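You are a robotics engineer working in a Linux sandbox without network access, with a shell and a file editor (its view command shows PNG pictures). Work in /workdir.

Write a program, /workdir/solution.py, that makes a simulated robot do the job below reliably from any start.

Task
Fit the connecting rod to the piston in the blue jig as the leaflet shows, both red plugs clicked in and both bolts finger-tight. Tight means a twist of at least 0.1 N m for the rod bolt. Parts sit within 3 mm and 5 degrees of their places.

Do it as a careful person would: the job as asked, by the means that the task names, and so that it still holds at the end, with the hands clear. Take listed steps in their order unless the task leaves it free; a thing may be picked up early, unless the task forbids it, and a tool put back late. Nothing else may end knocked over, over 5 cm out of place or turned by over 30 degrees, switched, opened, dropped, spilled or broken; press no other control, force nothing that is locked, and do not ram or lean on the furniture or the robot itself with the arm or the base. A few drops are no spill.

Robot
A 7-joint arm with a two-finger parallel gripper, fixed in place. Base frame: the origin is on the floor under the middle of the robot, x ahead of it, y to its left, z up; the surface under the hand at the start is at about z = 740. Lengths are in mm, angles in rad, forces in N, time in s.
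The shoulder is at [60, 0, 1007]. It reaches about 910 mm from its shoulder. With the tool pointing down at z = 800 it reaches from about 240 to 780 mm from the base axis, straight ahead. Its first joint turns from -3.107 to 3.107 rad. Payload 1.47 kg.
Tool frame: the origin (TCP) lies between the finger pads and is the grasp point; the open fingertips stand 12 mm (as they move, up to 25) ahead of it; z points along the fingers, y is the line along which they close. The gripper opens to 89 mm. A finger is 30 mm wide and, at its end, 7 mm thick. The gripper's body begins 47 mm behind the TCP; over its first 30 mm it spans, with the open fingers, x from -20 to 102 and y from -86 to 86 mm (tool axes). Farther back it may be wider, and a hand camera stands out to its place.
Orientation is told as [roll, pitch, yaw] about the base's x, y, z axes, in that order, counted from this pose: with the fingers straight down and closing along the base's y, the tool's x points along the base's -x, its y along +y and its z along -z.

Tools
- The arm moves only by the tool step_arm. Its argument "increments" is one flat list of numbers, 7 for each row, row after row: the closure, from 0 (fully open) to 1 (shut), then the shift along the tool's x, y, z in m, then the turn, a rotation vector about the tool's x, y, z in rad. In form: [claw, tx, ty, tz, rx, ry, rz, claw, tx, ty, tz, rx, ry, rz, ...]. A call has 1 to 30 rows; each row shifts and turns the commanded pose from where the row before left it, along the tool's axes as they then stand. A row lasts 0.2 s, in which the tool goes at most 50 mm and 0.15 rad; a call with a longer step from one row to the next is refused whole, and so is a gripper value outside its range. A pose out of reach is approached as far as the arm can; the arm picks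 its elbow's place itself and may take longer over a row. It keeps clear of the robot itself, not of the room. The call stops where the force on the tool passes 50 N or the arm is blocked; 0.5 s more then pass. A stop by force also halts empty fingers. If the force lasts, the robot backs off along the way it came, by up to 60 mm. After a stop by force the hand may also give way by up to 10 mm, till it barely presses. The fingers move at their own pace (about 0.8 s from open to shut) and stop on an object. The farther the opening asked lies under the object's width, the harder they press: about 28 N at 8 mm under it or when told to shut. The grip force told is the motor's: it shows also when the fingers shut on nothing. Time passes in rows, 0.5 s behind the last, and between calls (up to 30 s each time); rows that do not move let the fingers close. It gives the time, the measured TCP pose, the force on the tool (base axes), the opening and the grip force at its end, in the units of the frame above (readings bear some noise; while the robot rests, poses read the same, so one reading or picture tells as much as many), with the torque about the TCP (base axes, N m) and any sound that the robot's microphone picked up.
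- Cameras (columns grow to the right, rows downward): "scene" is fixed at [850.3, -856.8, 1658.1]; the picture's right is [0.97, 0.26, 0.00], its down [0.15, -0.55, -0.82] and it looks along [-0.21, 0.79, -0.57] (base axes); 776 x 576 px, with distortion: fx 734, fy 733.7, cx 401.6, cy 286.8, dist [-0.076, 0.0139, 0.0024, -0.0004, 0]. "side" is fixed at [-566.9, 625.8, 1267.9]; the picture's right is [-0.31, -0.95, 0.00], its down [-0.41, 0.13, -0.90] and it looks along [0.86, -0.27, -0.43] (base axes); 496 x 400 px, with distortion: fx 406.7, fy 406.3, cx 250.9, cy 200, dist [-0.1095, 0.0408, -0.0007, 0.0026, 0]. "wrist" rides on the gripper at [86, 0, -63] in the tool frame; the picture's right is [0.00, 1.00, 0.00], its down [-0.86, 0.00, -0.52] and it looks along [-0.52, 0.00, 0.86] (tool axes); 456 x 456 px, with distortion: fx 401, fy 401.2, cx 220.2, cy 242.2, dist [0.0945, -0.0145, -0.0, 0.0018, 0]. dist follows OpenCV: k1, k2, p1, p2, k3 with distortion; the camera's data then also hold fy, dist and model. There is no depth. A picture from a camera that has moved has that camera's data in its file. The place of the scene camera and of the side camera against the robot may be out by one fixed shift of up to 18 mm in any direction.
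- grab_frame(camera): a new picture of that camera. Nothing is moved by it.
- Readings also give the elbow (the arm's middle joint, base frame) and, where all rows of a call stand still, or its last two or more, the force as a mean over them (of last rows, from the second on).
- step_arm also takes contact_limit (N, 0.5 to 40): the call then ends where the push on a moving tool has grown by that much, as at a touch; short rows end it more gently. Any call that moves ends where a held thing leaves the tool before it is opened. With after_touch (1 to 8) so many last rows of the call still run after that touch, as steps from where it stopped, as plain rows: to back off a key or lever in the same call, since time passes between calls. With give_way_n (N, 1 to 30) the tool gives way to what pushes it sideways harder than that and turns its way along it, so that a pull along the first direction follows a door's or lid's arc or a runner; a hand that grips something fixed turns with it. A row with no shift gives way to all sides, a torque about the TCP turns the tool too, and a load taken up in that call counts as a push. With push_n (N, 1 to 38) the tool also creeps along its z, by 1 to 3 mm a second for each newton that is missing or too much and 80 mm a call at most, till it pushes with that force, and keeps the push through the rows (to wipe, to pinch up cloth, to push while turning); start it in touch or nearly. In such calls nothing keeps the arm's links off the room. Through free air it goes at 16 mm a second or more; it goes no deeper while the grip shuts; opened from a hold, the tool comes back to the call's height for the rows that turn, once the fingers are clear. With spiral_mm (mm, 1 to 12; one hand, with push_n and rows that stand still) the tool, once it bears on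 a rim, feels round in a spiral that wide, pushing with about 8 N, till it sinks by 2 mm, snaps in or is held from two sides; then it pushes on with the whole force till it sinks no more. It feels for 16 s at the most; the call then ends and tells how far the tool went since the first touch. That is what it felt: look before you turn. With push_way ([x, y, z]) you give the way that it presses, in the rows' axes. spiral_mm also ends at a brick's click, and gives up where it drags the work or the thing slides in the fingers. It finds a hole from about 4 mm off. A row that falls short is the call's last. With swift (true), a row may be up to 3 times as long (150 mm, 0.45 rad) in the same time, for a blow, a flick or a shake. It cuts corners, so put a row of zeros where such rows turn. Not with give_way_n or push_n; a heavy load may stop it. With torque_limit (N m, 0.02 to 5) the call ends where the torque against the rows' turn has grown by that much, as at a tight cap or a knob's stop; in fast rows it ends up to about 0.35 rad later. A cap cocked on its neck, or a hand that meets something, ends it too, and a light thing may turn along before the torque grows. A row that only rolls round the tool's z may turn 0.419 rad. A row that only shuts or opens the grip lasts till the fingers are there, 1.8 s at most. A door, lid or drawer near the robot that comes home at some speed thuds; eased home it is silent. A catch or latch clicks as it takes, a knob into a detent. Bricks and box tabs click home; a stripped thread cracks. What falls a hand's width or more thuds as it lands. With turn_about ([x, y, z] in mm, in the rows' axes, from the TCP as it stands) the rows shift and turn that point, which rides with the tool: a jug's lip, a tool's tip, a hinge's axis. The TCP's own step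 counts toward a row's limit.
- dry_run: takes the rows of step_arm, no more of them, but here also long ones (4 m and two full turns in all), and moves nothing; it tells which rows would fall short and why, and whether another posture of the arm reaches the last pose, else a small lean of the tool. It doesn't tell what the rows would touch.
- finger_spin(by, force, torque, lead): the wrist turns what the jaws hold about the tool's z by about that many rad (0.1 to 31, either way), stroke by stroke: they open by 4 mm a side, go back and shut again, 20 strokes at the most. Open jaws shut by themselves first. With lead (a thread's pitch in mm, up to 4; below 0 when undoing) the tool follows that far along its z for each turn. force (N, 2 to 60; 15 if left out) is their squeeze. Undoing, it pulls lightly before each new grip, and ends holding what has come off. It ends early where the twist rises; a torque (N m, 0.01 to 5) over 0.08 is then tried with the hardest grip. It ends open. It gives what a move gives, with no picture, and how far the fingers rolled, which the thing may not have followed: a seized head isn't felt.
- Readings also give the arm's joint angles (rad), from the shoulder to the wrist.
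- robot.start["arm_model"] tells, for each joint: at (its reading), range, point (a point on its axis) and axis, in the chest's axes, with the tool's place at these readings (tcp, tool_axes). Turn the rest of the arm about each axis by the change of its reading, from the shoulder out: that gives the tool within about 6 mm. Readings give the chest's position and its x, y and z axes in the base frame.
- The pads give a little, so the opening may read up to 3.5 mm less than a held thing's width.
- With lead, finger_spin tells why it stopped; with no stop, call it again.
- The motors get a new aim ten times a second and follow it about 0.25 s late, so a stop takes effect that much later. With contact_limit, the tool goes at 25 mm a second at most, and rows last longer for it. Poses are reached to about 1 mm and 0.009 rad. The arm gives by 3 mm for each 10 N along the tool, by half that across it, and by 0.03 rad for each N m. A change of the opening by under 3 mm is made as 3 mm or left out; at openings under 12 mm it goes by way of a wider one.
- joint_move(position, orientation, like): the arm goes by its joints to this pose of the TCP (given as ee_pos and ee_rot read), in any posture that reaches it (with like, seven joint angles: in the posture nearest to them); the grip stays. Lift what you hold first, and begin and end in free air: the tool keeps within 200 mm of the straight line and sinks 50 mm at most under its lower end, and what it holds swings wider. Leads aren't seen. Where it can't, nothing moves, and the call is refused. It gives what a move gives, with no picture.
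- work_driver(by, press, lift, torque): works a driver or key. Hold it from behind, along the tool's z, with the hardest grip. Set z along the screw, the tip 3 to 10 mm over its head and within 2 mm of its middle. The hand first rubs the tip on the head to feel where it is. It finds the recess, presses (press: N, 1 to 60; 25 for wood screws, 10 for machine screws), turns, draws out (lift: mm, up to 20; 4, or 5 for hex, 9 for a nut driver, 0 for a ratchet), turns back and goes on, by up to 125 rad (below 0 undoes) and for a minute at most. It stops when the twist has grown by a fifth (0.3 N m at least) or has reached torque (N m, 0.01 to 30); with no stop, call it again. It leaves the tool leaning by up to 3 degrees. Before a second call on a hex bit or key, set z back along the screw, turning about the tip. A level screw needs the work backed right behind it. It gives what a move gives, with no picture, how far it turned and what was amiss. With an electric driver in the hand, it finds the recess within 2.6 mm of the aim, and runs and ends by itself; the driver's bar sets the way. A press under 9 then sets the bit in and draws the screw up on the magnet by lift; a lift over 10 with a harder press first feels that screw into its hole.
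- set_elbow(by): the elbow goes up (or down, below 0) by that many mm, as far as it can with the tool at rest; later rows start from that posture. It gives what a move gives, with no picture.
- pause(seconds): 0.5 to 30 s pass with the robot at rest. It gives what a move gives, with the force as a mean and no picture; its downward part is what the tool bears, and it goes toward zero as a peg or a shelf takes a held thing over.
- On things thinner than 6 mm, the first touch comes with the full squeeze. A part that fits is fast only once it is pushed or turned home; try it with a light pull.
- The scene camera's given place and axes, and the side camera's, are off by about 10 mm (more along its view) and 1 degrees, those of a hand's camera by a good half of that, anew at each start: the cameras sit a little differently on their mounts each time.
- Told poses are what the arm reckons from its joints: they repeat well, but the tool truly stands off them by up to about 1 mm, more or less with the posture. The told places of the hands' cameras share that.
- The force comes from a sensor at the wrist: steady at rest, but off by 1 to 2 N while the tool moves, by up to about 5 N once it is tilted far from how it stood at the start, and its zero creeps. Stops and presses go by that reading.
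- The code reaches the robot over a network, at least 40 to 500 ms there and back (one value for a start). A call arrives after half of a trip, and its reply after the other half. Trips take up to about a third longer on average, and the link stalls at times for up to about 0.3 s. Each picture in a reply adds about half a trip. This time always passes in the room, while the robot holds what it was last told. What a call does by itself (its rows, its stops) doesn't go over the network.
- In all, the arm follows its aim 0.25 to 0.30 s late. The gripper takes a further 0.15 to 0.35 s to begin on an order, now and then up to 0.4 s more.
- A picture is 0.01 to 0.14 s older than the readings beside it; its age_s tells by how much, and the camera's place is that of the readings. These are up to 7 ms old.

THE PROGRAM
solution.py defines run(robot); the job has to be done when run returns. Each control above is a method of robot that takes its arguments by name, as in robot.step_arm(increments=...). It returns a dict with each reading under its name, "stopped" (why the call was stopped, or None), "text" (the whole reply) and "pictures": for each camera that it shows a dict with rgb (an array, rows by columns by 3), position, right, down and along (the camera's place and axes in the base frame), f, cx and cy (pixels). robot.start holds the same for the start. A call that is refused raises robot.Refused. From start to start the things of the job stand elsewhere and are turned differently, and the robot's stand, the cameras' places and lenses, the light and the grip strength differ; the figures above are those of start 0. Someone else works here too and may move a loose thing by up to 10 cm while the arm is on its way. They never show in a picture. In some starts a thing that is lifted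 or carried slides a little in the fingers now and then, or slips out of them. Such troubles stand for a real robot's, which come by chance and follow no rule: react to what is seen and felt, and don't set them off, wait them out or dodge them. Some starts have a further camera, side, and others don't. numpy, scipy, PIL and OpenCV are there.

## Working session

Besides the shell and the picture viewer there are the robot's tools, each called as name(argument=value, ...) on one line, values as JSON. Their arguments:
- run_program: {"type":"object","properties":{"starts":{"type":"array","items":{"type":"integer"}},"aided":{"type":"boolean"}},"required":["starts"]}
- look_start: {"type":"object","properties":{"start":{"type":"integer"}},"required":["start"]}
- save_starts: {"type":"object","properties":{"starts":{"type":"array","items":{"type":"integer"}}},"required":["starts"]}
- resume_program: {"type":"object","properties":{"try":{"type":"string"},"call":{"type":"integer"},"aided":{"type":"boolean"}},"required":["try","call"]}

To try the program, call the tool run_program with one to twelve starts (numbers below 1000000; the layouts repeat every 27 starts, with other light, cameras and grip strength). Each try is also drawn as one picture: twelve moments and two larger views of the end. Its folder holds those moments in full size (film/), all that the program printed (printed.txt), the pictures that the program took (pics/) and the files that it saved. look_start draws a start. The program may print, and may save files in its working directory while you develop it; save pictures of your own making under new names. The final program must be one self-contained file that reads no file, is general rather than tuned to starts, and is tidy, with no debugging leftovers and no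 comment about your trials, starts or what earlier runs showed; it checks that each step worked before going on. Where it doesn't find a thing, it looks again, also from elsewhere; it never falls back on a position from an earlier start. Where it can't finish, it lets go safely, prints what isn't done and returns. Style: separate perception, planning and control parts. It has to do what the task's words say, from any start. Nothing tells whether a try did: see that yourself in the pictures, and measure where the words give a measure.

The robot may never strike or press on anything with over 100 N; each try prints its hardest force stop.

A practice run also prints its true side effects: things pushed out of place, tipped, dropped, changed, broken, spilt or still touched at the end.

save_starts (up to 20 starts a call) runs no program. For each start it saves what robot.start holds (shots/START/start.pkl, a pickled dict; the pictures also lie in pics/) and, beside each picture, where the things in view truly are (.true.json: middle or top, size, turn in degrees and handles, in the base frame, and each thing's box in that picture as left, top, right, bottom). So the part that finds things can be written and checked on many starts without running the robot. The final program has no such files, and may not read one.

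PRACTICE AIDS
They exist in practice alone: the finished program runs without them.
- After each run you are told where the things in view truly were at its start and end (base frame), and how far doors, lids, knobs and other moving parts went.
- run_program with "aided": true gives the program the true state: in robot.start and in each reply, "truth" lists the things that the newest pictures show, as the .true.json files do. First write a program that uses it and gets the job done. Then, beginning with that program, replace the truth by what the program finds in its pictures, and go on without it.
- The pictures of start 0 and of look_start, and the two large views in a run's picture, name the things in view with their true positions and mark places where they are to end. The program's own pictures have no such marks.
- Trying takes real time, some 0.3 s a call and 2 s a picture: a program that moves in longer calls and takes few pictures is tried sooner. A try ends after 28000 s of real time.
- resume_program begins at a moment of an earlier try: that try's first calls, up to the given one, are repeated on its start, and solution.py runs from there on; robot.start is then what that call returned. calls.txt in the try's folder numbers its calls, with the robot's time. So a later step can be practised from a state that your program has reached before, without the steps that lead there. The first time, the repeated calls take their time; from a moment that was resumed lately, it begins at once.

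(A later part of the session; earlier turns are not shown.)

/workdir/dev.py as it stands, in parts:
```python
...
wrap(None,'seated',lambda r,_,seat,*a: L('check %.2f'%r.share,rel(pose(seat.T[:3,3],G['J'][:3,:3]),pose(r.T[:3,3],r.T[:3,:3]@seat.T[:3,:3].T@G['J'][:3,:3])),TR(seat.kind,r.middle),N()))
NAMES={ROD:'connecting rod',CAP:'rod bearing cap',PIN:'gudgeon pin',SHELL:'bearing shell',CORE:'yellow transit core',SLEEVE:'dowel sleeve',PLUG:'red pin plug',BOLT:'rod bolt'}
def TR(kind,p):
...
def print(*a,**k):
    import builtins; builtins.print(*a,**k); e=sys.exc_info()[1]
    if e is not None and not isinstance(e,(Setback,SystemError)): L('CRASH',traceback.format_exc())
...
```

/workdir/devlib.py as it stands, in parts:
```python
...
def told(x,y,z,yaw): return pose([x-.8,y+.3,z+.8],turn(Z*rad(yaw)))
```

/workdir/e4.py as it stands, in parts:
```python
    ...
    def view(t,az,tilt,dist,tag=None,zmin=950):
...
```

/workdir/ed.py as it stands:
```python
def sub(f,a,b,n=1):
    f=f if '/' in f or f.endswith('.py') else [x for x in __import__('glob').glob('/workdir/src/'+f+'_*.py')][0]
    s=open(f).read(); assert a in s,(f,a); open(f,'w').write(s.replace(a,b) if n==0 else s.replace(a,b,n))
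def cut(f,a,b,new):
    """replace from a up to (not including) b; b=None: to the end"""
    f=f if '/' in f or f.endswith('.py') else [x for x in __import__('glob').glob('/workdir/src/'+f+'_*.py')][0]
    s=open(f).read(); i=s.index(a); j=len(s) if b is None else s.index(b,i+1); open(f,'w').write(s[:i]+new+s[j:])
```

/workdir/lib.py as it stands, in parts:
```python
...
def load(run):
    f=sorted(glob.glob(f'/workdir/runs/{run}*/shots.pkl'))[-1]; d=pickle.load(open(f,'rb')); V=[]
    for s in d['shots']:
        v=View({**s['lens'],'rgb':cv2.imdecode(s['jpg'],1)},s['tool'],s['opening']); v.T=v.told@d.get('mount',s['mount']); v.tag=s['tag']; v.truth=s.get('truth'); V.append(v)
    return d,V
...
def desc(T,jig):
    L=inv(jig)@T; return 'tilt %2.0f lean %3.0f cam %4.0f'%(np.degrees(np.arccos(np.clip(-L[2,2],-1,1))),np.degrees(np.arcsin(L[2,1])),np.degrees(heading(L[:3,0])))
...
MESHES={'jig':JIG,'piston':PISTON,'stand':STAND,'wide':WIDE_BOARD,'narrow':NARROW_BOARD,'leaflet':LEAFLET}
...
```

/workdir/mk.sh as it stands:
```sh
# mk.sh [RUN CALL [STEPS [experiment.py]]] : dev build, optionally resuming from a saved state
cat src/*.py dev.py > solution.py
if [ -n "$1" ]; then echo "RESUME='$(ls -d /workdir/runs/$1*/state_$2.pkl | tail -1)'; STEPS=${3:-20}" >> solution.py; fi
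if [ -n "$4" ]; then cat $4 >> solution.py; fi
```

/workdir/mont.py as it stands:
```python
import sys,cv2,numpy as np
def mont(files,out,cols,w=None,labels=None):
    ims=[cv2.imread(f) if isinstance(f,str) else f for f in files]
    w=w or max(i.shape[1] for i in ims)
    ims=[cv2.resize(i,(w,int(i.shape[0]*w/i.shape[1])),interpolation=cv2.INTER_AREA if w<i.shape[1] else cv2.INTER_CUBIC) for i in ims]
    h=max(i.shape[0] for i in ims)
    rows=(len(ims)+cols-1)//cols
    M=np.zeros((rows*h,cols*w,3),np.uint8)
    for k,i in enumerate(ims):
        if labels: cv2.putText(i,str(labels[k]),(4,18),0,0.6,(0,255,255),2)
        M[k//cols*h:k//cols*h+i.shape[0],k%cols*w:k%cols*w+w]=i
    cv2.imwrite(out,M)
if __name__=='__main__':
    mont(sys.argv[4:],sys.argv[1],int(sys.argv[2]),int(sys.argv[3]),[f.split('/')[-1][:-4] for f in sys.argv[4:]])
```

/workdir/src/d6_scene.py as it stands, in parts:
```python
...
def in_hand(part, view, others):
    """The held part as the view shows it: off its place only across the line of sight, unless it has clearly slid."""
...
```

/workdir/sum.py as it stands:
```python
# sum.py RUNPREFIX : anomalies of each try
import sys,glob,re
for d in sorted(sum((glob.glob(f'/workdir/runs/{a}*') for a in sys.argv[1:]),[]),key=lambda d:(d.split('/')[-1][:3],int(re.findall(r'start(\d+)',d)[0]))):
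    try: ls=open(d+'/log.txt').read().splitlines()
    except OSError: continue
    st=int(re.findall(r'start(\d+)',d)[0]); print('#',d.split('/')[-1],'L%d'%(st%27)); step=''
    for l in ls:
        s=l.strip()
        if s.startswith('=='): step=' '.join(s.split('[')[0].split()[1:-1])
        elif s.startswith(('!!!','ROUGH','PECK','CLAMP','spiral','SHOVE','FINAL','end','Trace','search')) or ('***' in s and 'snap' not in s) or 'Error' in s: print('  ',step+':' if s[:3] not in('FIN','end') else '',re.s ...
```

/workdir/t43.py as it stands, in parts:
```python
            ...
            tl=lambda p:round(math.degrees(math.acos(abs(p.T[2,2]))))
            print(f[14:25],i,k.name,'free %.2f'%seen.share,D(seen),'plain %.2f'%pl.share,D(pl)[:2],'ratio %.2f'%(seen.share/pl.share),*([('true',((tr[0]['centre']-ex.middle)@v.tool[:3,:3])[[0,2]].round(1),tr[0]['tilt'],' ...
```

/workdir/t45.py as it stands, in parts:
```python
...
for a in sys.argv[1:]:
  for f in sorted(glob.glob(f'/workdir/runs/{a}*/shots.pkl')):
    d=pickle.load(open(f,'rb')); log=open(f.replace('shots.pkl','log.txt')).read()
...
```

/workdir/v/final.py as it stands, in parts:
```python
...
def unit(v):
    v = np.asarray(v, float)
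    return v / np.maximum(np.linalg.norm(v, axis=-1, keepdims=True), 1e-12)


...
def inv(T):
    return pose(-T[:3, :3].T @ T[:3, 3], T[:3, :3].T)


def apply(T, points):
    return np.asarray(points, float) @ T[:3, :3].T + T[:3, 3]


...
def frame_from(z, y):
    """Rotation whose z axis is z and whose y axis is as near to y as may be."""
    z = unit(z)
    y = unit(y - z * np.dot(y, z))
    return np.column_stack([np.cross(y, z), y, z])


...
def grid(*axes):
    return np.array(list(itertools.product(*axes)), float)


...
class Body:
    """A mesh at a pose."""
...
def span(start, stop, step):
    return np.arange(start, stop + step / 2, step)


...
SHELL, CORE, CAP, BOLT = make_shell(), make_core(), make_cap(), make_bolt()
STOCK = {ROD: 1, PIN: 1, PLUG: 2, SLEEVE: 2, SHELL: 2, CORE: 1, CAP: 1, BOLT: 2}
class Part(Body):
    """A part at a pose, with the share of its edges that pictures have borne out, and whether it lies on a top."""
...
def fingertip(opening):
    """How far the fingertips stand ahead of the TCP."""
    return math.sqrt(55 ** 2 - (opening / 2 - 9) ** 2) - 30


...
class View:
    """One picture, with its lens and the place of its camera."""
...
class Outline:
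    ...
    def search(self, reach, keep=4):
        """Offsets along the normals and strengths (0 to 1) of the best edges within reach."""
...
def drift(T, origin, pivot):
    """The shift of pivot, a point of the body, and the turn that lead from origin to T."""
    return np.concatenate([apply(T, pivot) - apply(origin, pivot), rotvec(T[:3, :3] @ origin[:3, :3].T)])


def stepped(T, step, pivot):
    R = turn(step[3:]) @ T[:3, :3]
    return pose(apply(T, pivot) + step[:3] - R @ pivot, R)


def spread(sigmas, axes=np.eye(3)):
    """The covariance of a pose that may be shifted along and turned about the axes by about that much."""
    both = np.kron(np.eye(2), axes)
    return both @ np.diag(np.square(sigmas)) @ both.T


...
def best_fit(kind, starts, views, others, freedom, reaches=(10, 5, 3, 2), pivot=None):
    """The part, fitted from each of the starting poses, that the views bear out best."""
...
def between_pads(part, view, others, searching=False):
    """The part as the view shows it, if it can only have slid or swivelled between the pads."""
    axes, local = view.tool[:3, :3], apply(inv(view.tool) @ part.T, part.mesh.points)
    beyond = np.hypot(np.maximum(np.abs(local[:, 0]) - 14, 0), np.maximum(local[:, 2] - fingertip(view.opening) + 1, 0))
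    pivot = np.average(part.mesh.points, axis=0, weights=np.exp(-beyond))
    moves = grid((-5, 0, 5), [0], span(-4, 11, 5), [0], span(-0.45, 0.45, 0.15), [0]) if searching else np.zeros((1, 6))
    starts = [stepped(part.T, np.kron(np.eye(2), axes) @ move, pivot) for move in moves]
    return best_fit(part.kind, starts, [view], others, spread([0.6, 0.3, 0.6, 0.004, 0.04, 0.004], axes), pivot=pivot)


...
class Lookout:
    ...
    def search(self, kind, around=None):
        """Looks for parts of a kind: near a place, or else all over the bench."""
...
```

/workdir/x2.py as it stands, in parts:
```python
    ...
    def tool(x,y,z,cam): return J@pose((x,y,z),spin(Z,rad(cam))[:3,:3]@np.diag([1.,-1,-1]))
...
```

```bash
cd /workdir && cat src/d2_fit.py | sed -n 1,116p; sed -n 1,22p lib.py
```

```text
def outlines_of(body, views, others):
    return [Outline(view, body, [*others, *view.fingers]) for view in views]


def drift(T, origin, pivot):
    """The shift of pivot, a point of the body, and the turn that lead from origin to T."""
    return np.concatenate([apply(T, pivot) - apply(origin, pivot), rotvec(T[:3, :3] @ origin[:3, :3].T)])


def stepped(T, step, pivot):
    R = turn(step[3:]) @ T[:3, :3]
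    return pose(apply(T, pivot) + step[:3] - R @ pivot, R)


def spread(sigmas, axes=np.eye(3)):
    """The covariance of a pose that may be shifted along and turned about the axes by about that much."""
    both = np.kron(np.eye(2), axes)
    return both @ np.diag(np.square(sigmas)) @ both.T


def fitted(body, views, others, freedom, reaches, pivot=None):
    """The pose in which the body's edges lie best on those of the views.

    freedom is the covariance of the given pose, taken at the pivot, a point in the body's frame.
    """
    T, stiffness = body.T, np.linalg.inv(freedom)
    pivot = body.mesh.middle if pivot is None else pivot
    for reach in reaches:
        outlines = outlines_of(Body(body.mesh, T), views, others)
        rows = [(o.jacobian(apply(T, pivot)), *o.search(reach), o.weights) for o in outlines]
        step, _ = settle(*map(np.concatenate, zip(*rows)), stiffness, stiffness @ drift(T, body.T, pivot), reach)
        T = stepped(T, step, pivot)
    return T


def evidence(body, views, others, tolerance=1.2):
    """The share of the body's edges that the views bear out, and the length of those that they should show."""
    borne, length = 0.0, 0.0
    for outline in outlines_of(body, views, others):
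        offsets, strengths = outline.search(tolerance + 0.5)
        if len(offsets):
            borne += outline.weights @ (strengths * np.exp(-0.5 * (offsets / tolerance) ** 2)).max(1)
            length += outline.weights.sum()
    return borne / max(length, 1.0), length


CALIBRATION_SPREAD = np.array([30, 30, 3, 0.002, 0.002, 0.2, 6, 6, 12, 0.012, 0.012, 0.012])


def calibrated(mount, jig, views, reaches):
    """The correction to the wrist camera's place and the jig's pose that best explain the views."""
    stiffness, expected = np.diag(1 / CALIBRATION_SPREAD ** 2), jig
    for reach in reaches:
        rows = []
        for view in views:
            view.T = view.told @ mount
            outline = Outline(view, Body(JIG, jig), [Body(PISTON, jig), *view.fingers])
            of_camera = outline.jacobian(view.position) @ np.kron(np.eye(2), view.T[:3, :3])
            rows.append((np.column_stack([outline.jacobian(jig[:3, 3]), -of_camera]),
                         *outline.search(reach), outline.weights))
        so_far = np.concatenate([drift(jig, expected, np.zeros(3)), drift(mount, np.eye(4), np.zeros(3))])
        step, _ = settle(*map(np.concatenate, zip(*rows)), stiffness, stiffness @ so_far, reach)
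        jig, mount = stepped(jig, step[:6], np.zeros(3)), mount @ twist(step[6:])
    for view in views:
        view.T = view.told @ mount
    return mount, jig


def upright(part):
    """The part's pose, turned about its own axis, if it has one, till its x points up or ahead."""
    if not part.kind.lathed:
        return part.T
    axis = part.T[:3, 2]
    return pose(part.T[:3, 3], frame_from(axis, np.cross(axis, Z) if abs(axis[2]) < 0.9 else Y))


def best_fit(kind, starts, views, others, freedom, reaches=(10, 5, 3, 2), pivot=None):
    """The part, fitted from each of the starting poses, that the views bear out best."""
    parts = []
    for start, roll in itertools.product(starts, kind.rolls):
        own = freedom
        if kind.lathed:
            along = np.outer(*[np.concatenate([np.zeros(3), start[:3, 2]])] * 2)
            own = (np.eye(6) - along) @ freedom @ (np.eye(6) - along) + along * (0.1 if len(kind.rolls) > 1 else 1e-8)
        part = Part(kind, fitted(Part(kind, start @ roll), views, others, own, reaches, pivot))
        part.share, part.length = evidence(part, views, others)
        if kind.lathed:
            part.T = pose(part.T[:3, 3], frame_from(part.T[:3, 2], start[:3, 1]))
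        parts.append(part)
    return max(parts, key=lambda part: part.share)


LOOSE = spread([5, 5, 3, 0.12, 0.12, 0.12])
ON_TOP = spread([5, 5, 0.05, 3e-4, 3e-4, 0.1])


def laid_down(part, bench, slant, slack):
    """The part's pose when set exactly on the bench or on a board, or None if it does not nearly lie so."""
    kind, T = part.kind, upright(part)
    up = min(((rest @ S)[2, :3] for rest in kind.rests for S in kind.alike), key=lambda up: angle_between(up, T[2, :3]))
    rested = stepped(part.T, np.concatenate([np.zeros(3), np.cross(T[:3, :3] @ up, Z)]), kind.mesh.middle)
    above = min(apply(rested, kind.mesh.corners)[:, 2].min() - bench - np.array([0, BOARD_TOP]), key=abs)
    return shifted(rested, -Z * above) if angle_between(up, T[2, :3]) < slant and abs(above) < slack else None


def measured(part, views, others, bench, reaches=(8, 5, 3, 2)):
    """The part as the views show it: lying on a top, unless they clearly speak against that."""
    free = best_fit(part.kind, [part.T], views, others, LOOSE, reaches)
    starts = [T for T in (laid_down(start, bench, rad(20), 4.5) for start in (free, part)) if T is not None]
    if not starts:
        return free
    lying = best_fit(part.kind, starts, views, others, ON_TOP, (5, 3, 2))
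    lying.lying = True
    return lying if lying.share > 0.86 * free.share - 0.04 * (part.kind is SLEEVE) else free


# offline development helpers
import time,json,pickle,sys,glob,os
ORDER=sorted(glob.glob('/workdir/src/*.py'))
exec(compile(''.join(open(n).read() for n in ORDER),'ALL','exec'))
exec(open('/workdir/truthlib.py').read())
from mont import mont
np.set_printoptions(precision=2,suppress=True,linewidth=170)
def views_of(f,D=np.eye(4)):
    V=[]
    for s in pickle.load(open(f,'rb')):
        if 'wrist' in s['pictures']:
            d=s['pose']; v=View(s['pictures']['wrist'],pose(d['ee_pos'],Rotation.from_euler('xyz',d['ee_rot']).as_matrix()@TOOL_DOWN),d['opening']); v.T=v.told@D; v.tag=s.get('tag'); V.append(v)
    return V
def bgr(v,g=.75): return np.clip(255*(v.rgb[...,::-1]/255.)**g,0,255).astype(np.uint8)
def overlay(v,bodies,others=(),size=640,crop=True,pad=12,draw=True):
    os_=[Outline(v,b,[*others,*[x for x in bodies if x is not b]]) for b in bodies]
    uv=np.concatenate([o.uv for o in os_]) if crop else np.array([[pad,pad],v.size-pad])
    if not len(uv): uv=np.array([[pad,pad],v.size-pad])
    c=(uv.min(0)+uv.max(0))/2; r=(uv.max(0)-uv.min(0)).max()/2+pad; s=size/(2*r)
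    g=-1 if v.T[2,1]>0 else 1
    M=np.array([[g*s,0,size/2-g*s*c[0]],[0,g*s,size/2-g*s*c[1]]])
    im=cv2.warpAffine(bgr(v),M,(size,size),flags=cv2.INTER_CUBIC)
```

```bash
cd /workdir && cat > t77.py <<'EOF'
from lib import *
import re
def swiv(view,T,T0): return np.degrees(drift(inv(view.tool)@T,inv(view.tool)@T0,BOLT.mesh.middle)[4])
def multi(part,view,others,angles):
    axes, local = view.tool[:3, :3], apply(inv(view.tool) @ part.T, part.mesh.points)
    beyond = np.hypot(np.maximum(np.abs(local[:, 0]) - 14, 0), np.maximum(local[:, 2] - fingertip(view.opening) + 1, 0))
    pivot = np.average(part.mesh.points, axis=0, weights=np.exp(-beyond))
    return [best_fit(part.kind,[stepped(part.T, np.kron(np.eye(2), axes) @ [0,0,0,0,a,0], pivot)],[view],others,spread([0.6, 0.3, 0.6, 0.004, 0.04, 0.004], axes), pivot=pivot) for a in angles]
for f in sorted(sum((glob.glob(f'runs/{a}*/shots.pkl') for a in sys.argv[1:]),[])):
    d=pickle.load(open(f,'rb')); log=open(f.replace('shots.pkl','log.txt')).read()
    for n,s in enumerate(d['shots']):
        if not s['load'] or s['load'][0]!='bolt' or 'line_up' not in s['tag'] or not s['truth']: continue
        if not re.search(r'pads .* p%d\n'%n,log): continue
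        v=View(dict(s['lens'],rgb=cv2.imdecode(s['jpg'],1)),s['tool'],s['opening']); v.T=v.told@s['mount']
        part=Part(BOLT,v.tool@inv(s['load'][1])); others=[Body({**MESHES,**{k.name:k.mesh for k in STOCK}}[k],T) for k,T in s['bodies']]
        t=min((t for t in s['truth'] if t['name']=='rod bolt'),key=lambda t:np.linalg.norm(t['centre']-part.middle),default=None)
        if t is None: continue
        axes = frame_from(unit(part.middle - v.position), v.tool[:3, 1])
        plain = best_fit(part.kind, [part.T], [v], others, spread([2, 0.3, 0.05, 0.002, 0.002, 0.002], axes))
        now=in_hand(part,v,others); M=multi(part,v,others,(-.14,-.07,0,.07,.14)); b=max(M,key=lambda p:p.share)
        print(f.split('/')[1][:12],n,'tool',desc(v.tool,d['jig'])[:7],'true',t['tilt'],'now %.1f'%swiv(v,now.T,part.T),'plain %.2f'%plain.share,'best %.1f %.2f x%.2f'%(swiv(v,b.T,part.T),b.share,b.share/plain.share),' '.join('%.0f:%.2f'%(swiv(v,p.T,part.T),p.share) for p in M),flush=True)
EOF
export OMP_NUM_THREADS=1 OPENBLAS_NUM_THREADS=1; python t77.py 051 057 058 059 060 061 071 072 2>&1 | cut -c1-130
```

```text
051_start17 165 tool tilt 30 true 1 now 0.0 plain 0.55 best 1.3 0.57 x1.03 -7:0.46 0:0.57 0:0.57 1:0.57 1:0.56
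051_start17 189 tool tilt 30 true 1 now 0.1 plain 0.63 best 0.8 0.65 x1.04 0:0.63 1:0.64 1:0.65 1:0.65 1:0.64
051_start20 120 tool tilt 90 true 0 now -0.0 plain 0.65 best -0.2 0.65 x1.01 -0:0.65 -0:0.65 -0:0.65 0:0.65 1:0.62
051_start20 152 tool tilt 90 true 8 now 8.8 plain 0.38 best 9.2 0.57 x1.51 8:0.46 8:0.51 9:0.54 9:0.57 10:0.56
051_start22 111 tool tilt 90 true 4 now 4.9 plain 0.44 best 5.0 0.61 x1.38 5:0.60 5:0.61 5:0.61 5:0.61 5:0.61
051_start22 123 tool tilt 75 true 4 now 5.1 plain 0.52 best 5.2 0.63 x1.21 -2:0.52 5:0.62 5:0.62 5:0.63 5:0.62
057_start10 142 tool tilt 90 true 1 now 0.3 plain 0.59 best 1.0 0.65 x1.10 1:0.65 1:0.65 1:0.65 5:0.59 8:0.56
058_start64 119 tool tilt 90 true 1 now 0.2 plain 0.61 best 0.5 0.65 x1.06 0:0.65 1:0.64 1:0.64 1:0.64 1:0.64
058_start64 141 tool tilt 75 true 0 now 0.1 plain 0.63 best -0.0 0.64 x1.02 -0:0.64 -0:0.64 0:0.64 0:0.64 1:0.64
058_start78 132 tool tilt 90 true 3 now 3.7 plain 0.48 best 3.7 0.60 x1.24 2:0.51 4:0.58 4:0.59 4:0.60 5:0.60
058_start78 155 tool tilt 30 true 2 now -0.0 plain 0.60 best -0.0 0.64 x1.07 -0:0.64 -0:0.64 -0:0.63 7:0.55 10:0.57
058_start79 114 tool tilt 90 true 1 now -0.0 plain 0.56 best 0.2 0.57 x1.01 -0:0.56 -0:0.57 0:0.57 0:0.57 1:0.57
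058_start79 148 tool tilt 30 true 1 now 0.0 plain 0.61 best 0.2 0.62 x1.02 0:0.61 0:0.61 0:0.62 0:0.61 0:0.61
059_start107 203 tool tilt 75 true 1 now 0.1 plain 0.68 best 1.0 0.68 x1.01 1:0.67 1:0.68 1:0.68 1:0.68 1:0.68
059_start107 224 tool tilt 75 true 4 now 3.8 plain 0.50 best 3.9 0.67 x1.34 -1:0.56 3:0.67 4:0.67 4:0.66 4:0.67
059_start109 113 tool tilt 30 true 1 now 0.0 plain 0.61 best -0.5 0.64 x1.04 -1:0.63 -1:0.64 -0:0.62 -0:0.63 10:0.63
059_start109 131 tool tilt 30 true 1 now 0.0 plain 0.68 best -0.1 0.71 x1.05 -0:0.71 -0:0.71 0:0.70 0:0.70 9:0.69
059_start110 105 tool tilt 45 true 1 now -0.0 plain 0.66 best 0.3 0.66 x1.00 -1:0.64 -1:0.65 -0:0.66 0:0.66 1:0.65
059_start110 116 tool tilt 75 true 9 now -4.1 plain 0.37 best -4.1 0.56 x1.50 -8:0.55 -5:0.55 -4:0.56 -3:0.38 4:0.34
060_start111 107 tool tilt 90 true 0 now 0.1 plain 0.64 best 0.7 0.65 x1.02 0:0.64 1:0.65 1:0.65 1:0.65 5:0.55
060_start111 117 tool tilt 90 true 6 now 7.3 plain 0.33 best 7.3 0.54 x1.61 -1:0.39 7:0.54 7:0.53 8:0.53 7:0.53
060_start112 102 tool tilt 90 true 6 now 7.0 plain 0.39 best 7.0 0.61 x1.57 7:0.61 7:0.60 7:0.61 7:0.61 7:0.61
060_start112 118 tool tilt 30 true 1 now 0.1 plain 0.58 best 0.5 0.61 x1.05 0:0.61 0:0.61 1:0.61 8:0.58 8:0.57
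060_start114 124 tool tilt 75 true 1 now 0.1 plain 0.58 best 0.9 0.65 x1.11 1:0.64 1:0.64 1:0.65 1:0.64 2:0.64
060_start114 138 tool tilt 30 true 7 now 7.1 plain 0.34 best 7.2 0.62 x1.85 -5:0.46 6:0.58 7:0.62 7:0.62 7:0.62
060_start119 123 tool tilt 90 true 0 now 0.2 plain 0.49 best 1.1 0.52 x1.07 1:0.52 1:0.52 1:0.52 1:0.52 6:0.44
060_start119 137 tool tilt 30 true 1 now -0.1 plain 0.55 best -0.2 0.56 x1.02 -0:0.55 -0:0.56 -0:0.56 2:0.54 2:0.54
061_start113 171 tool tilt 75 true 1 now 0.1 plain 0.60 best 0.4 0.64 x1.06 0:0.63 0:0.63 0:0.63 0:0.64 5:0.57
061_start113 181 tool tilt 75 true 3 now -0.0 plain 0.61 best -2.2 0.65 x1.06 -2:0.65 -2:0.65 -2:0.65 -1:0.62 -1:0.62
061_start115 105 tool tilt 75 true 3 now 2.4 plain 0.51 best 2.4 0.61 x1.21 -4:0.59 -4:0.59 2:0.61 3:0.61 3:0.61
061_start115 136 tool tilt 75 true 5 now 5.8 plain 0.51 best 6.5 0.60 x1.19 -1:0.56 -1:0.56 6:0.60 6:0.60 6:0.60
061_start116 162 tool tilt 75 true 1 now -0.0 plain 0.67 best -0.6 0.68 x1.01 -1:0.66 -1:0.68 -1:0.68 1:0.64 2:0.65
061_start116 172 tool tilt 30 true 1 now -0.1 plain 0.68 best -0.4 0.71 x1.05 -1:0.71 -1:0.71 -1:0.70 -0:0.71 -0:0.71
071_start150 32 tool tilt 75 true 6 now 6.0 plain 0.48 best 6.5 0.60 x1.24 -0:0.51 6:0.58 6:0.59 6:0.59 6:0.60
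071_start150 43 tool tilt 30 true 1 now -0.0 plain 0.61 best -0.5 0.63 x1.04 -0:0.63 -0:0.62 -0:0.62 -0:0.62 7:0.51
072_start150 33 tool tilt 75 true 8 now 0.0 plain 0.50 best 8.2 0.61 x1.22 1:0.53 1:0.54 2:0.54 8:0.60 8:0.61
072_start150 34 tool tilt 75 true 9 now 9.0 plain 0.48 best 9.4 0.61 x1.28 2:0.52 3:0.52 9:0.60 9:0.60 9:0.61
072_start150 45 tool tilt 30 true 2 now -0.0 plain 0.61 best -0.4 0.65 x1.08 -0:0.65 -0:0.64 -0:0.65 4:0.57 12:0.57
```

```bash
cd /workdir && cat > /tmp/e.py <<'EOF'
from ed import *
sub('d6','''    moves = grid((-5, 0, 5), [0], span(-4, 11, 5), [0], span(-0.45, 0.45, 0.15), [0]) if searching else np.zeros((1, 6))
''','''    moves = grid([0], [0], [0], [0], (-0.1, 0, 0.1) if part.kind is BOLT else [0], [0])
    if searching:
        moves = grid((-5, 0, 5), [0], span(-4, 11, 5), [0], span(-0.45, 0.45, 0.15), [0])
''')
EOF
python /tmp/e.py; export OMP_NUM_THREADS=1 OPENBLAS_NUM_THREADS=1; python t77.py 072 061 2>&1 | cut -c1-80; cat src/*.py > v/final.py && python chk.py v/final.py && awk 'length>120' v/final.py; sh mk.sh; rm -rf old/src_073; cp -r src old/src_073; tail -2 solution.py | cut -c1-100; free -m
```

```text
061_start113 171 tool tilt 75 true 1 now 0.1 plain 0.60 best 0.4 0.64 x1.06 0:0.
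061_start113 181 tool tilt 75 true 3 now -0.0 plain 0.61 best -2.2 0.65 x1.06 -2
061_start115 105 tool tilt 75 true 3 now 2.4 plain 0.51 best 2.4 0.61 x1.21 -4:0
061_start115 136 tool tilt 75 true 5 now 6.0 plain 0.51 best 6.5 0.60 x1.19 -1:0
061_start116 162 tool tilt 75 true 1 now -0.0 plain 0.67 best -0.6 0.68 x1.01 -1
061_start116 172 tool tilt 30 true 1 now -0.1 plain 0.68 best -0.4 0.71 x1.05 -1
072_start150 33 tool tilt 75 true 8 now 8.1 plain 0.50 best 8.2 0.61 x1.22 1:0.5
072_start150 34 tool tilt 75 true 9 now 9.0 plain 0.48 best 9.4 0.61 x1.28 2:0.5
072_start150 45 tool tilt 30 true 2 now -0.0 plain 0.61 best -0.4 0.65 x1.08 -0:
used once: ['__getitem__', '__len__']
dups []
wrap(None,'is_stuck',lambda r,_,s,p: G['dt']>6 and L('SHOVE? stuck',r,pdesc(p),'%.0fs'%G['dt']))
wrap(Handler,'holds_firmly',lambda r,_,h: r or L('!!! not firm',gap(h.load.hold,h.load.origin.hold),
               total        used        free      shared  buff/cache   available
Mem:            3984         379        2600          13        1248        3605
Swap:              0           0           0
```

run_program(starts=[152,153,154,155,156], aided=false)

```text
start 152: the program ran to its end; ended at 1848 s after 835 calls; force stops 0; side effects: none; picture: runs/073_start152/film.png
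truly, at the start (base frame, mm): 
truly, at the end (base frame, mm): connecting rod middle [536.0, -240.0, 859.0], turned 89.0 degrees; rod bearing cap middle [536.0, -240.0, 953.0], turned -91.0 degrees; bare piston middle [536.0, -240.0, 790.0], turned -90.0 degrees; gudgeon pin middle [536.0, -240.0, 801.0], turned 90.0 degrees; bearing shell middle [537.0, -241.0, 923.0], turned -91.0 degrees; bearing shell middle [536.0, -241.0, 949.0], turned 90.0 degrees; yellow transit core middle [536.0, -241.0, 935.0], turned -91.0 degrees; dowel sleeve middle [573.0, -241.0, 937.0], turned -165.0 degrees; dowel sleeve middle [500.0, -240.0, 937.0], turned -60.0 degrees; red pin plug middle [536.0, -203.0, 801.0], turned -179.0 degrees; red pin plug middle [536.0, -277.0, 801.0], turned 0.0 degrees; rod bolt middle [573.0, -240.0, 947.0], turned -79.0 degrees; rod bolt middle [500.0, -240.0, 947.0], turned -101.0 degrees; wide parts board middle [531.0, -32.0, 759.0], turned -95.0 degrees; orange rod stand middle [580.0, -380.0, 816.0], turned -77.0 degrees
front bolt: the arm was stopped on its way (the held thing left the tool)
All parts are fitted.

start 153: the program ran to its end; ended at 1225 s after 425 calls; force stops 0; side effects: none; picture: runs/073_start153/film.png
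truly, at the start (base frame, mm): connecting rod middle [402.0, 508.0, 831.0], turned -39.0 degrees; rod bearing cap middle [635.0, 239.0, 757.0], turned -102.0 degrees; bare piston middle [266.0, 563.0, 790.0], turned -45.0 degrees; gudgeon pin middle [159.0, 472.0, 753.0], turned -12.0 degrees; bearing shell middle [476.0, 307.0, 756.0], turned -26.0 degrees; bearing shell middle [563.0, 310.0, 753.0], turned -27.0 degrees; yellow transit core middle [619.0, 385.0, 768.0], turned 159.0 degrees; dowel sleeve middle [352.0, 638.0, 748.0], turned 166.0 degrees; dowel sleeve middle [105.0, 807.0, 756.0], turned -125.0 degrees; red pin plug middle [111.0, 703.0, 767.0], turned 130.0 degrees; red pin plug middle [391.0, 312.0, 767.0], turned 128.0 degrees; rod bolt middle [35.0, 757.0, 751.0], turned -125.0 degrees; rod bolt middle [84.0, 670.0, 755.0], turned 26.0 degrees; narrow parts board middle [457.0, 373.0, 753.0], turned -45.0 degrees; orange rod stand middle [408.0, 516.0, 816.0], turned -39.0 degrees
truly, at the end (base frame, mm): connecting rod middle [266.0, 563.0, 859.0], turned -45.0 degrees; rod bearing cap middle [629.0, 170.0, 757.0], turned -108.0 degrees; bare piston middle [266.0, 562.0, 790.0], turned -45.0 degrees; gudgeon pin middle [266.0, 563.0, 801.0], turned -45.0 degrees; bearing shell middle [476.0, 307.0, 756.0], turned -26.0 degrees; bearing shell middle [563.0, 310.0, 753.0], turned -27.0 degrees; yellow transit core middle [619.0, 385.0, 768.0], turned 159.0 degrees; dowel sleeve middle [352.0, 638.0, 748.0], turned 166.0 degrees; dowel sleeve middle [292.0, 589.0, 937.0], turned 115.0 degrees; red pin plug middle [240.0, 588.0, 801.0], turned 45.0 degrees; red pin plug middle [292.0, 536.0, 801.0], turned 45.0 degrees; rod bolt middle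 [35.0, 757.0, 751.0], turned -125.0 degrees; rod bolt middle [84.0, 670.0, 755.0], turned 26.0 degrees; orange rod stand middle [408.0, 516.0, 816.0], turned -39.0 degrees; narrow parts board middle [457.0, 373.0, 753.0], turned -45.0 degrees; wide parts board middle [122.0, 719.0, 759.0], turned -43.0 degrees
front sleeve: there is no way to take the sleeve
front sleeve: the cap is no longer there
front sleeve: there is no way to take the sleeve
front sleeve: there is no way to take the sleeve
front sleeve: there is no way to take the sleeve
front sleeve: there is no way to take the sleeve
dev stop

start 154: the program ran to its end; ended at 2048 s after 771 calls; force stops 0; side effects: none; picture: runs/073_start154/film.png
truly, at the start (base frame, mm): connecting rod middle [510.0, -426.0, 831.0], turned -81.0 degrees; rod bearing cap middle [366.0, -676.0, 757.0], turned 158.0 degrees; bare piston middle [486.0, -290.0, 790.0], turned -90.0 degrees; gudgeon pin middle [590.0, -260.0, 753.0], turned 84.0 degrees; bearing shell middle [365.0, -364.0, 753.0], turned -71.0 degrees; bearing shell middle [492.0, -690.0, 753.0], turned -82.0 degrees; yellow transit core middle [612.0, -569.0, 756.0], turned 122.0 degrees; dowel sleeve middle [637.0, -247.0, 748.0], turned -155.0 degrees; dowel sleeve middle [496.0, -197.0, 746.0], turned 2.0 degrees; red pin plug middle [455.0, -104.0, 767.0], turned 95.0 degrees; red pin plug middle [375.0, -549.0, 767.0], turned 81.0 degrees; rod bolt middle [388.0, -166.0, 755.0], turned -65.0 degrees; rod bolt middle [394.0, -261.0, 754.0], turned 113.0 degrees
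truly, at the end (base frame, mm): connecting rod middle [486.0, -290.0, 859.0], turned -90.0 degrees; rod bearing cap middle [366.0, -675.0, 757.0], turned 157.0 degrees; bare piston middle [486.0, -290.0, 790.0], turned -91.0 degrees; gudgeon pin middle [486.0, -290.0, 801.0], turned 89.0 degrees; bearing shell middle [365.0, -364.0, 753.0], turned -71.0 degrees; bearing shell middle [439.0, -628.0, 753.0], turned -53.0 degrees; yellow transit core middle [612.0, -569.0, 756.0], turned 122.0 degrees; dowel sleeve middle [644.0, -231.0, 748.0], turned -164.0 degrees; dowel sleeve middle [522.0, -290.0, 937.0], turned 35.0 degrees; red pin plug middle [487.0, -253.0, 801.0], turned -178.0 degrees; red pin plug middle [485.0, -327.0, 801.0], turned -1.0 degrees; rod bolt middle [388.0, -166.0, 755.0], turned -64.0 degrees; rod bolt middle [394.0, -261.0, 754.0], turned 113.0 degrees; wide parts board middle [474.0, -97.0, 759.0], turned -78.0 degrees; rod leaflet middle [533.0, 250.0, 873.0], turned -90.0 degrees; orange rod stand middle [520.0, -425.0, 816.0], turned -81.0 degrees
rod: it is needed once more, to rake the pin out
rear sleeve: the jaws did not close on the sleeve as they should
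front sleeve: there is no way to take the sleeve
front sleeve: there is no way to take the sleeve
front sleeve: there is no way to take the sleeve
front sleeve: there is no way to take the sleeve
front sleeve: there is no way to take the sleeve
dev stop

start 155: the program ran to its end; ended at 1411 s after 698 calls; force stops 0; side effects: none; picture: runs/073_start155/film.png
truly, at the start (base frame, mm): connecting rod middle [367.0, 374.0, 831.0], turned -54.0 degrees; rod bearing cap middle [645.0, 222.0, 757.0], turned 31.0 degrees; bare piston middle [266.0, 492.0, 790.0], turned -45.0 degrees; gudgeon pin middle [126.0, 518.0, 761.0], turned 55.0 degrees; bearing shell middle [234.0, 334.0, 753.0], turned -8.0 degrees; bearing shell middle [535.0, 169.0, 753.0], turned -14.0 degrees; yellow transit core middle [512.0, 426.0, 768.0], turned -171.0 degrees; dowel sleeve middle [141.0, 442.0, 748.0], turned -27.0 degrees; dowel sleeve middle [353.0, 565.0, 748.0], turned 164.0 degrees; red pin plug middle [129.0, 617.0, 767.0], turned 131.0 degrees; red pin plug middle [381.0, 199.0, 767.0], turned 126.0 degrees; rod bolt middle [13.0, 512.0, 747.0], turned -146.0 degrees; rod bolt middle [-9.0, 636.0, 747.0], turned 137.0 degrees; orange rod stand middle [375.0, 380.0, 816.0], turned -54.0 degrees; narrow parts board middle [449.0, 259.0, 753.0], turned -47.0 degrees
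truly, at the end (base frame, mm): connecting rod middle [266.0, 492.0, 859.0], turned -45.0 degrees; rod bearing cap middle [265.0, 493.0, 953.0], turned -45.0 degrees; bare piston middle [266.0, 492.0, 790.0], turned -45.0 degrees; gudgeon pin middle [267.0, 491.0, 801.0], turned 135.0 degrees; bearing shell middle [265.0, 492.0, 923.0], turned -45.0 degrees; bearing shell middle [265.0, 493.0, 949.0], turned -45.0 degrees; yellow transit core middle [266.0, 492.0, 935.0], turned -45.0 degrees; dowel sleeve middle [240.0, 467.0, 937.0], turned 69.0 degrees; red pin plug middle [240.0, 518.0, 801.0], turned -134.0 degrees; red pin plug middle [292.0, 466.0, 801.0], turned 45.0 degrees; rod bolt middle [240.0, 466.0, 947.0], turned -7.0 degrees; rod bolt middle [291.0, 518.0, 947.0], turned -9.0 degrees; orange rod stand middle [375.0, 380.0, 816.0], turned -54.0 degrees; narrow parts board middle [449.0, 259.0, 753.0], turned -47.0 degrees
All parts are fitted.

start 156: the program ran to its end; ended at 2975 s after 1224 calls; force stops 0; side effects: none; picture: runs/073_start156/film.png
truly, at the start (base frame, mm): 
truly, at the end (base frame, mm): connecting rod middle [316.0, -372.0, 859.0], turned -136.0 degrees; rod bearing cap middle [316.0, -372.0, 953.0], turned -136.0 degrees; bare piston middle [315.0, -372.0, 790.0], turned -135.0 degrees; gudgeon pin middle [316.0, -372.0, 801.0], turned -135.0 degrees; bearing shell middle [315.0, -373.0, 949.0], turned -136.0 degrees; yellow transit core middle [315.0, -373.0, 935.0], turned 44.0 degrees; red pin plug middle [341.0, -346.0, 801.0], turned -45.0 degrees; red pin plug middle [289.0, -399.0, 801.0], turned -45.0 degrees; rod bolt middle [341.0, -398.0, 947.0], turned -162.0 degrees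; rod bolt middle [290.0, -346.0, 947.0], turned -107.0 degrees; orange rod stand middle [201.0, -471.0, 816.0], turned -127.0 degrees; wide parts board middle [455.0, -197.0, 759.0], turned -138.0 degrees
lower shell: the shell is no longer there
lower shell: no good hold on the shell was found
All parts are fitted.
```

```bash
cd /workdir && python sum.py 073
```

```text
# 073_start152 L17
   rod: SHOVE? stuck False shell [388.3 95.8 -0.2] lying 0.64 17s
   front sleeve: spiral 5 3 moved [-1.6 0.1 -7.6] [ -1.2 -36.8 222. ] F[ 0.6 -1.2 3.9] op 11.6 it sank and bears again, or is held from two [c312 p63]
   upper shell: ROUGH ('[381.4 73.3 35. ] tilt 42 lean -10 cam -93', 'w 28.0 op 32', 'STAGE [ 120. -127. 0.]') 19s
   front bolt: ROUGH None 29s
   front bolt: SHOVE bolt [-124.7 120.7 9.2] z[-0.5 0.84 -0.2 ] 0.65 ('[-111.4 74.6 35.6] tilt 10 lean 10 cam 157', 0.0, array([29., 17.])) 36s
   front bolt: search bolt [-93. 124.9 11.7]
   front bolt: ROUGH ('[-92.7 103.9 29.3] tilt 2 lean -2 cam -62', 'w 8.0 op 12', 'STAGE [ 125.8 -138. 8.2]') 32s
   front bolt: *** heard: thud, thud [c743 p142]
   front bolt: !!! the arm was stopped on its way (the held thing left the tool) [c743 p142]
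   front bolt: search bolt [158.5 -86.9 139. ]
   front bolt: PECK True [ 2.1 -0.6 -0. ] [ 22.9 -43.2 271.2] F[ 0.7 1.2 -0.4] op 13.2 [c790 p153]
    end [c835 p158] clock 1848 real 2106 cpu 431
# 073_start153 L18
   rod: SHOVE? stuck False bolt [-196.4 -61.8 16.1] lying 0.55 40s
   rod: SHOVE? stuck True sleeve [ 7.7 113.4 7.8] lying 0.41 38s
   rod: SHOVE sleeve [ 7.7 113.4 7.8] lying 0.41 None 241s
   rod: SHOVE sleeve [ 7.7 113.4 7.8] lying 0.41 None 301s
   rear sleeve: spiral 5 3 moved [ 0.3 -0.4 -5.8] [ 0.1 35.7 226.3] F[-0.6 -0.7 3. ] op 11.6 it sank and bears again, or is held from two [c250 p54]
   front sleeve: ROUGH None 33s
   front sleeve: SHOVE sleeve [ 8.1 113.6 7.9] lying 0.48 None 316s
   front sleeve: !!! there is no way to take the sleeve [c270 p59]
   front sleeve: SHOVE? stuck True sleeve [ 8. 113.6 7.9] lying 0.47 36s
   front sleeve: !!! the cap is no longer there [c293 p64]
   front sleeve: ROUGH None 32s
   front sleeve: SHOVE sleeve [ 8.1 113.6 7.9] lying 0.48 None 321s
   front sleeve: !!! there is no way to take the sleeve [c305 p66]
   front sleeve: SHOVE? stuck True sleeve [ 8.1 113.6 7.9] lying 0.47 36s
   front sleeve: search cap [490.1 32.4 17.3]
   front sleeve: SHOVE sleeve [ 8.1 113.6 7.9] lying 0.47 None 171s
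   front sleeve: SHOVE sleeve [ 8.1 113.6 7.9] lying 0.47 None 168s
   front sleeve: ROUGH None 31s
   front sleeve: SHOVE sleeve [ 8.1 113.8 7.9] lying 0.48 None 306s
   front sleeve: !!! there is no way to take the sleeve [c374 p82]
   front sleeve: ROUGH None 30s
   front sleeve: SHOVE sleeve [ 8. 113.7 7.9] lying 0.45 None 292s
   front sleeve: !!! there is no way to take the sleeve [c383 p84]
   front sleeve: SHOVE? stuck True sleeve [ 8.1 113.7 7.9] lying 0.47 27s
   front sleeve: SHOVE sleeve [ 8.1 113.7 7.9] lying 0.47 None 192s
   front sleeve: SHOVE sleeve [ 8.1 113.7 7.9] lying 0.47 None 180s
   front sleeve: ROUGH None 31s
   front sleeve: SHOVE sleeve [ 8.3 113.7 7.9] lying 0.48 None 317s
   front sleeve: !!! there is no way to take the sleeve [c425 p92]
    end [c425 p92] clock 1224 real 5101 cpu 3542
# 073_start154 L19
   rod: SHOVE? stuck True pin [-29.3 105.3 13.8] lying 0.44 49s
   rod: SHOVE? stuck False sleeve [-43. 150.9 8.2] lying 0.53 31s
   rod: SHOVE? stuck True shell [400.2 4.8 -1.1] lying 0.62 16s
   rod: SHOVE pin [-29.3 105.3 13.8] lying 0.44 ('[-40.6 101.6 128.9] tilt 33 lean -2 cam -160', 24.0, array([-62., 0.])) 101s
   rod: !!! the arm was stopped on its way (stopped in row 25: the force on the tool changed by as much as was asked) [c115 p29]
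   rod: SHOVE shell [400.2 4.8 -1.1] lying 0.62 ('[379.3 6.8 133.7] tilt 28 lean 0 cam 36', 24.0, array([-69., -68.])) 49s
   rod: search None None
   rod: SHOVE? stuck True pin [-29.8 104.1 13.9] lying 0.48 45s
   rod: !!! it is needed once more, to rake the pin out [c221 p56]
   rod: SHOVE? stuck True pin [-29.8 104.1 13.9] lying 0.48 47s
   rod: SHOVE? stuck False sleeve [-43.3 150.7 8.2] lying 0.47 32s
   rod: SHOVE? stuck False shell [338.1 -47.3 -0.9] lying 0.55 19s
   rod: SHOVE pin [-29.8 104.1 13.9] lying 0.48 ('[-56.3 93.7 115.7] tilt 43 lean -2 cam -160', 24.0, array([-62., 0.])) 98s
   rod: spiral 8 3 moved [-0.6 0.4 -8.2] [ 0.1 0.4 188.2] F[-1.7 0.7 2.5] op 23.9 [c271 p67]
   rod: search None [-91.8 104.2 14. ]
   rear sleeve: ROUGH ('[-53.5 134.1 32.2] tilt 21 lean -4 cam -115', 'w 16.0 op 20', 'STAGE [140. -97. 8.]') 31s
   rear sleeve: !!! the jaws did not close on the sleeve as they should [c446 p96]
   rear sleeve: SHOVE? stuck True sleeve [-45.9 155.4 8.2] lying 0.58 30s
   rear sleeve: SHOVE sleeve [-45.9 155.4 8.2] lying 0.58 None 198s
   rear sleeve: SHOVE sleeve [-45.9 155.4 8.2] lying 0.58 None 165s
   rear sleeve: ROUGH None 27s
   rear sleeve: SHOVE sleeve [-45.8 155.4 8.2] lying 0.56 ('[-39.9 138.4 30.6] tilt 32 lean -15 cam -103', 0.0, array([-56., -15.])) 244s
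   rear sleeve: search sleeve [-97.5 141.7 8.3]
   front sleeve: search sleeve None
   front sleeve: search sleeve [-268.1 105.7 6.7]
   front sleeve: ROUGH None 27s
   front sleeve: SHOVE sleeve [-398.3 148. 7.2] z[-0.11 0.98 0.16] 0.34 None 0s
   front sleeve: !!! there is no way to take the sleeve [c753 p160]
   front sleeve: ROUGH None 27s
   front sleeve: SHOVE sleeve [-401.5 149.1 8.6] z[-0.05 0.93 0.37] 0.41 None 279s
   front sleeve: !!! there is no way to take the sleeve [c759 p162]
   front sleeve: ROUGH None 26s
   front sleeve: SHOVE sleeve [-398.7 149.3 8.6] z[-0.02 0.91 0.42] 0.43 None 213s
   front sleeve: !!! there is no way to take the sleeve [c762 p163]
   front sleeve: ROUGH None 27s
   front sleeve: SHOVE sleeve [-397.6 150.1 7.5] z[0.01 0.9 0.44] 0.45 None 209s
   front sleeve: !!! there is no way to take the sleeve [c768 p165]
   front sleeve: ROUGH None 28s
   front sleeve: SHOVE sleeve [-398.9 150.7 6.9] z[0.03 0.88 0.48] 0.38 None 301s
   front sleeve: !!! there is no way to take the sleeve [c771 p166]
    end [c771 p166] clock 2048 real 5072 cpu 2956
# 073_start155 L20
   rod: SHOVE? stuck True sleeve [ 10.4 113.1 8. ] lying 0.45 30s
   rod: SHOVE sleeve [ 10.4 113.1 8. ] lying 0.45 ('[ 31. 104.3 139.8] tilt 24 lean 4 cam 168', 24.0, array([ 94., -25.])) 102s
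   rod: search None [104.1 87.9 8. ]
   rear sleeve: spiral 5 3 moved [ 0.6 -1.6 -6.1] [ 2.9 36.1 222.8] F[ 0.6 -0.5 5.1] op 11.6 it sank and bears again, or is held from two [c304 p66]
   front sleeve: spiral 5 3 moved [ 1.5 -0.9 -7.2] [ 0.8 -36.7 222.5] F[-0. -1. 4.6] op 11.2 it sank and bears again, or is held from two [c343 p74]
   cap: spiral 5 3 moved [ 0.3 -1.7 -9.1] [ -0.1 -0.5 249.9] F[ 0.1 -0.7 2.8] op 24.0 it sank and bears again, or is held from two [c532 p111]
   front bolt: PECK True [-2.2 -0. -0. ] [-23.8 -37.3 272.6] F[ 0.6 -3.5 2.3] op 13.2 [c653 p132]
    end [c698 p137] clock 1411 real 1827 cpu 369
# 073_start156 L21
   rod: SHOVE? stuck False bolt [-128.5 120.2 8.4] lying 0.63 30s
   rod: SHOVE? stuck False sleeve [-206.6 -5.1 16.5] lying 0.60 6s
   rod: SHOVE? stuck False shell [ 58.2 119.6 26.1] lying 0.58 35s
   pin: search pin [379.8 -97.2 13. ]
   front sleeve: spiral 5 3 moved [-1.4 -0.6 -7.3] [ -0.5 -37. 223.2] F[ 0.2 -0.7 4.1] op 11.5 it sank and bears again, or is held from two [c351 p73]
   lower shell: ROUGH ('[ 93.5 102.1 33.9] tilt 18 lean 8 cam -36', 'w 28.0 op 32', 'STAGE [380.1 -97. 26.4]') 36s
   lower shell: !!! the shell is no longer there [c381 p79]
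   lower shell: search shell [ 57.9 119.6 13. ]
   lower shell: SHOVE? stuck True shell [ 28.2 113. 26.2] lying 0.60 32s
   lower shell: SHOVE shell [ 28.2 113. 26.2] lying 0.60 None 55s
   lower shell: SHOVE shell [ 28.2 113. 26.2] lying 0.60 ('[-76.1 116.1 48.1] tilt 42 lean 32 cam 152', 24.0, array([21., -6.])) 90s
   lower shell: !!! not firm (np.float64(3.0951515865808306), np.float64(0.026893822435704706)) [c454 p94]
   lower shell: search None [ 49.4 107.3 13. ]
   lower shell: ROUGH ('[ 52.4 101.1 41.8] tilt 18 lean -3 cam 151', 'w 28.0 op 32', 'STAGE [380.1 -97. 26.4]') 40s
   lower shell: SHOVE shell [ 28.2 113. 26.2] lying 0.62 ('[ 78.2 116.2 30.1] tilt 29 lean 29 cam -116', 0.0, array([-33., -0.])) 35s
   lower shell: ROUGH ('[ 31.9 107.5 46.1] tilt 37 lean -9 cam 145', 'w 28.0 op 32', 'STAGE [380.1 -97. 26.4]') 36s
   lower shell: SHOVE shell [ 4.1 117. 26.3] lying 0.28 ('[-12.8 114.4 40.1] tilt 52 lean 38 cam 148', 0.0, array([-70., 19.])) 32s
   lower shell: search shell [-64.1 135.3 13.3]
   lower shell: ROUGH ('[57.5 95.1 40.6] tilt 14 lean -5 cam 152', 'w 28.0 op 32', 'STAGE [380.1 -97. 26.4]') 41s
   lower shell: SHOVE shell [ 27. 110.4 26.2] lying 0.60 ('[ 72.1 102. 35.1] tilt 21 lean 21 cam -106', 0.0, array([-38., 10.])) 36s
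   lower shell: ROUGH ('[ 35.8 107.3 35.7] tilt 30 lean -1 cam 155', 'w 24.0 op 28', 'STAGE [380.1 -97. 26.4]') 40s
   lower shell: SHOVE shell [ -0.3 117.4 26.3] lying 0.62 ('[-32.5 105.7 38.7] tilt 56 lean -38 cam -100', 0.0, array([-72., 19.])) 29s
   lower shell: search shell [-71. 136.4 13.3]
   lower shell: ROUGH ('[ 38.6 107.1 37.8] tilt 29 lean -2 cam 153', 'w 24.0 op 28', 'STAGE [380.1 -97. 26.4]') 41s
   lower shell: SHOVE shell [ 7.2 117.4 26.3] lying 0.64 ('[-10.6 109.9 39.7] tilt 45 lean 17 cam 154', 0.0, array([-93., -0.])) 33s
   lower shell: search shell [-85.2 117.4 13.3]
   lower shell: ROUGH ('[-16.2 113. 38.2] tilt 29 lean -29 cam -76', 'w 56.0 op 60', 'STAGE [ 480.1 -127. 26.4]') 42s
   lower shell: SHOVE shell [ -9.3 116.7 26.3] lying 0.62 ('[-29.8 105.1 43.3] tilt 41 lean 32 cam 153', 0.0, array([-81., 22.])) 31s
   lower shell: !!! no good hold on the shell was found [c692 p136]
   lower shell: search shell [-88.5 137.9 13.3]
   lower shell: ROUGH ('[-19.6 112.4 38.8] tilt 29 lean -29 cam -78', 'w 56.0 op 60', 'STAGE [ 200.1 -127. 26.4]') 36s
   lower shell: SHOVE shell [-11.4 116.9 26.3] lying 0.61 ('[-22.9 115. 31.4] tilt 48 lean 35 cam 152', 0.0, array([-58., -0.])) 25s
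   lower shell: search shell [-67. 116.9 13.2]
   lower shell: ROUGH ('[-63.5 125.9 38.1] tilt 26 lean -16 cam -100', 'w 32.0 op 36', 'STAGE [380.1 -97. 26.4]') 34s
   lower shell: search shell [380.8 -96.6 8.4]
   core: CLAMP core [c928 p187]
   cap: spiral 5 3 moved [-0.2 -0.4 -8.4] [ -1. -0. 250.] F[ 0.4 -0.7 0.8] op 24.0 it sank and bears again, or is held from two [c982 p199]
   rear bolt: ROUGH ('[-124.3 110.9 30.7] tilt 10 lean 4 cam -73', 'w 20.0 op 24', 'STAGE [394.9 11.7 8.2]') 30s
   front bolt: search bolt [440.3 -67. 5.4]
    end [c1224 p240] clock 2974 real 4074 cpu 1410
```

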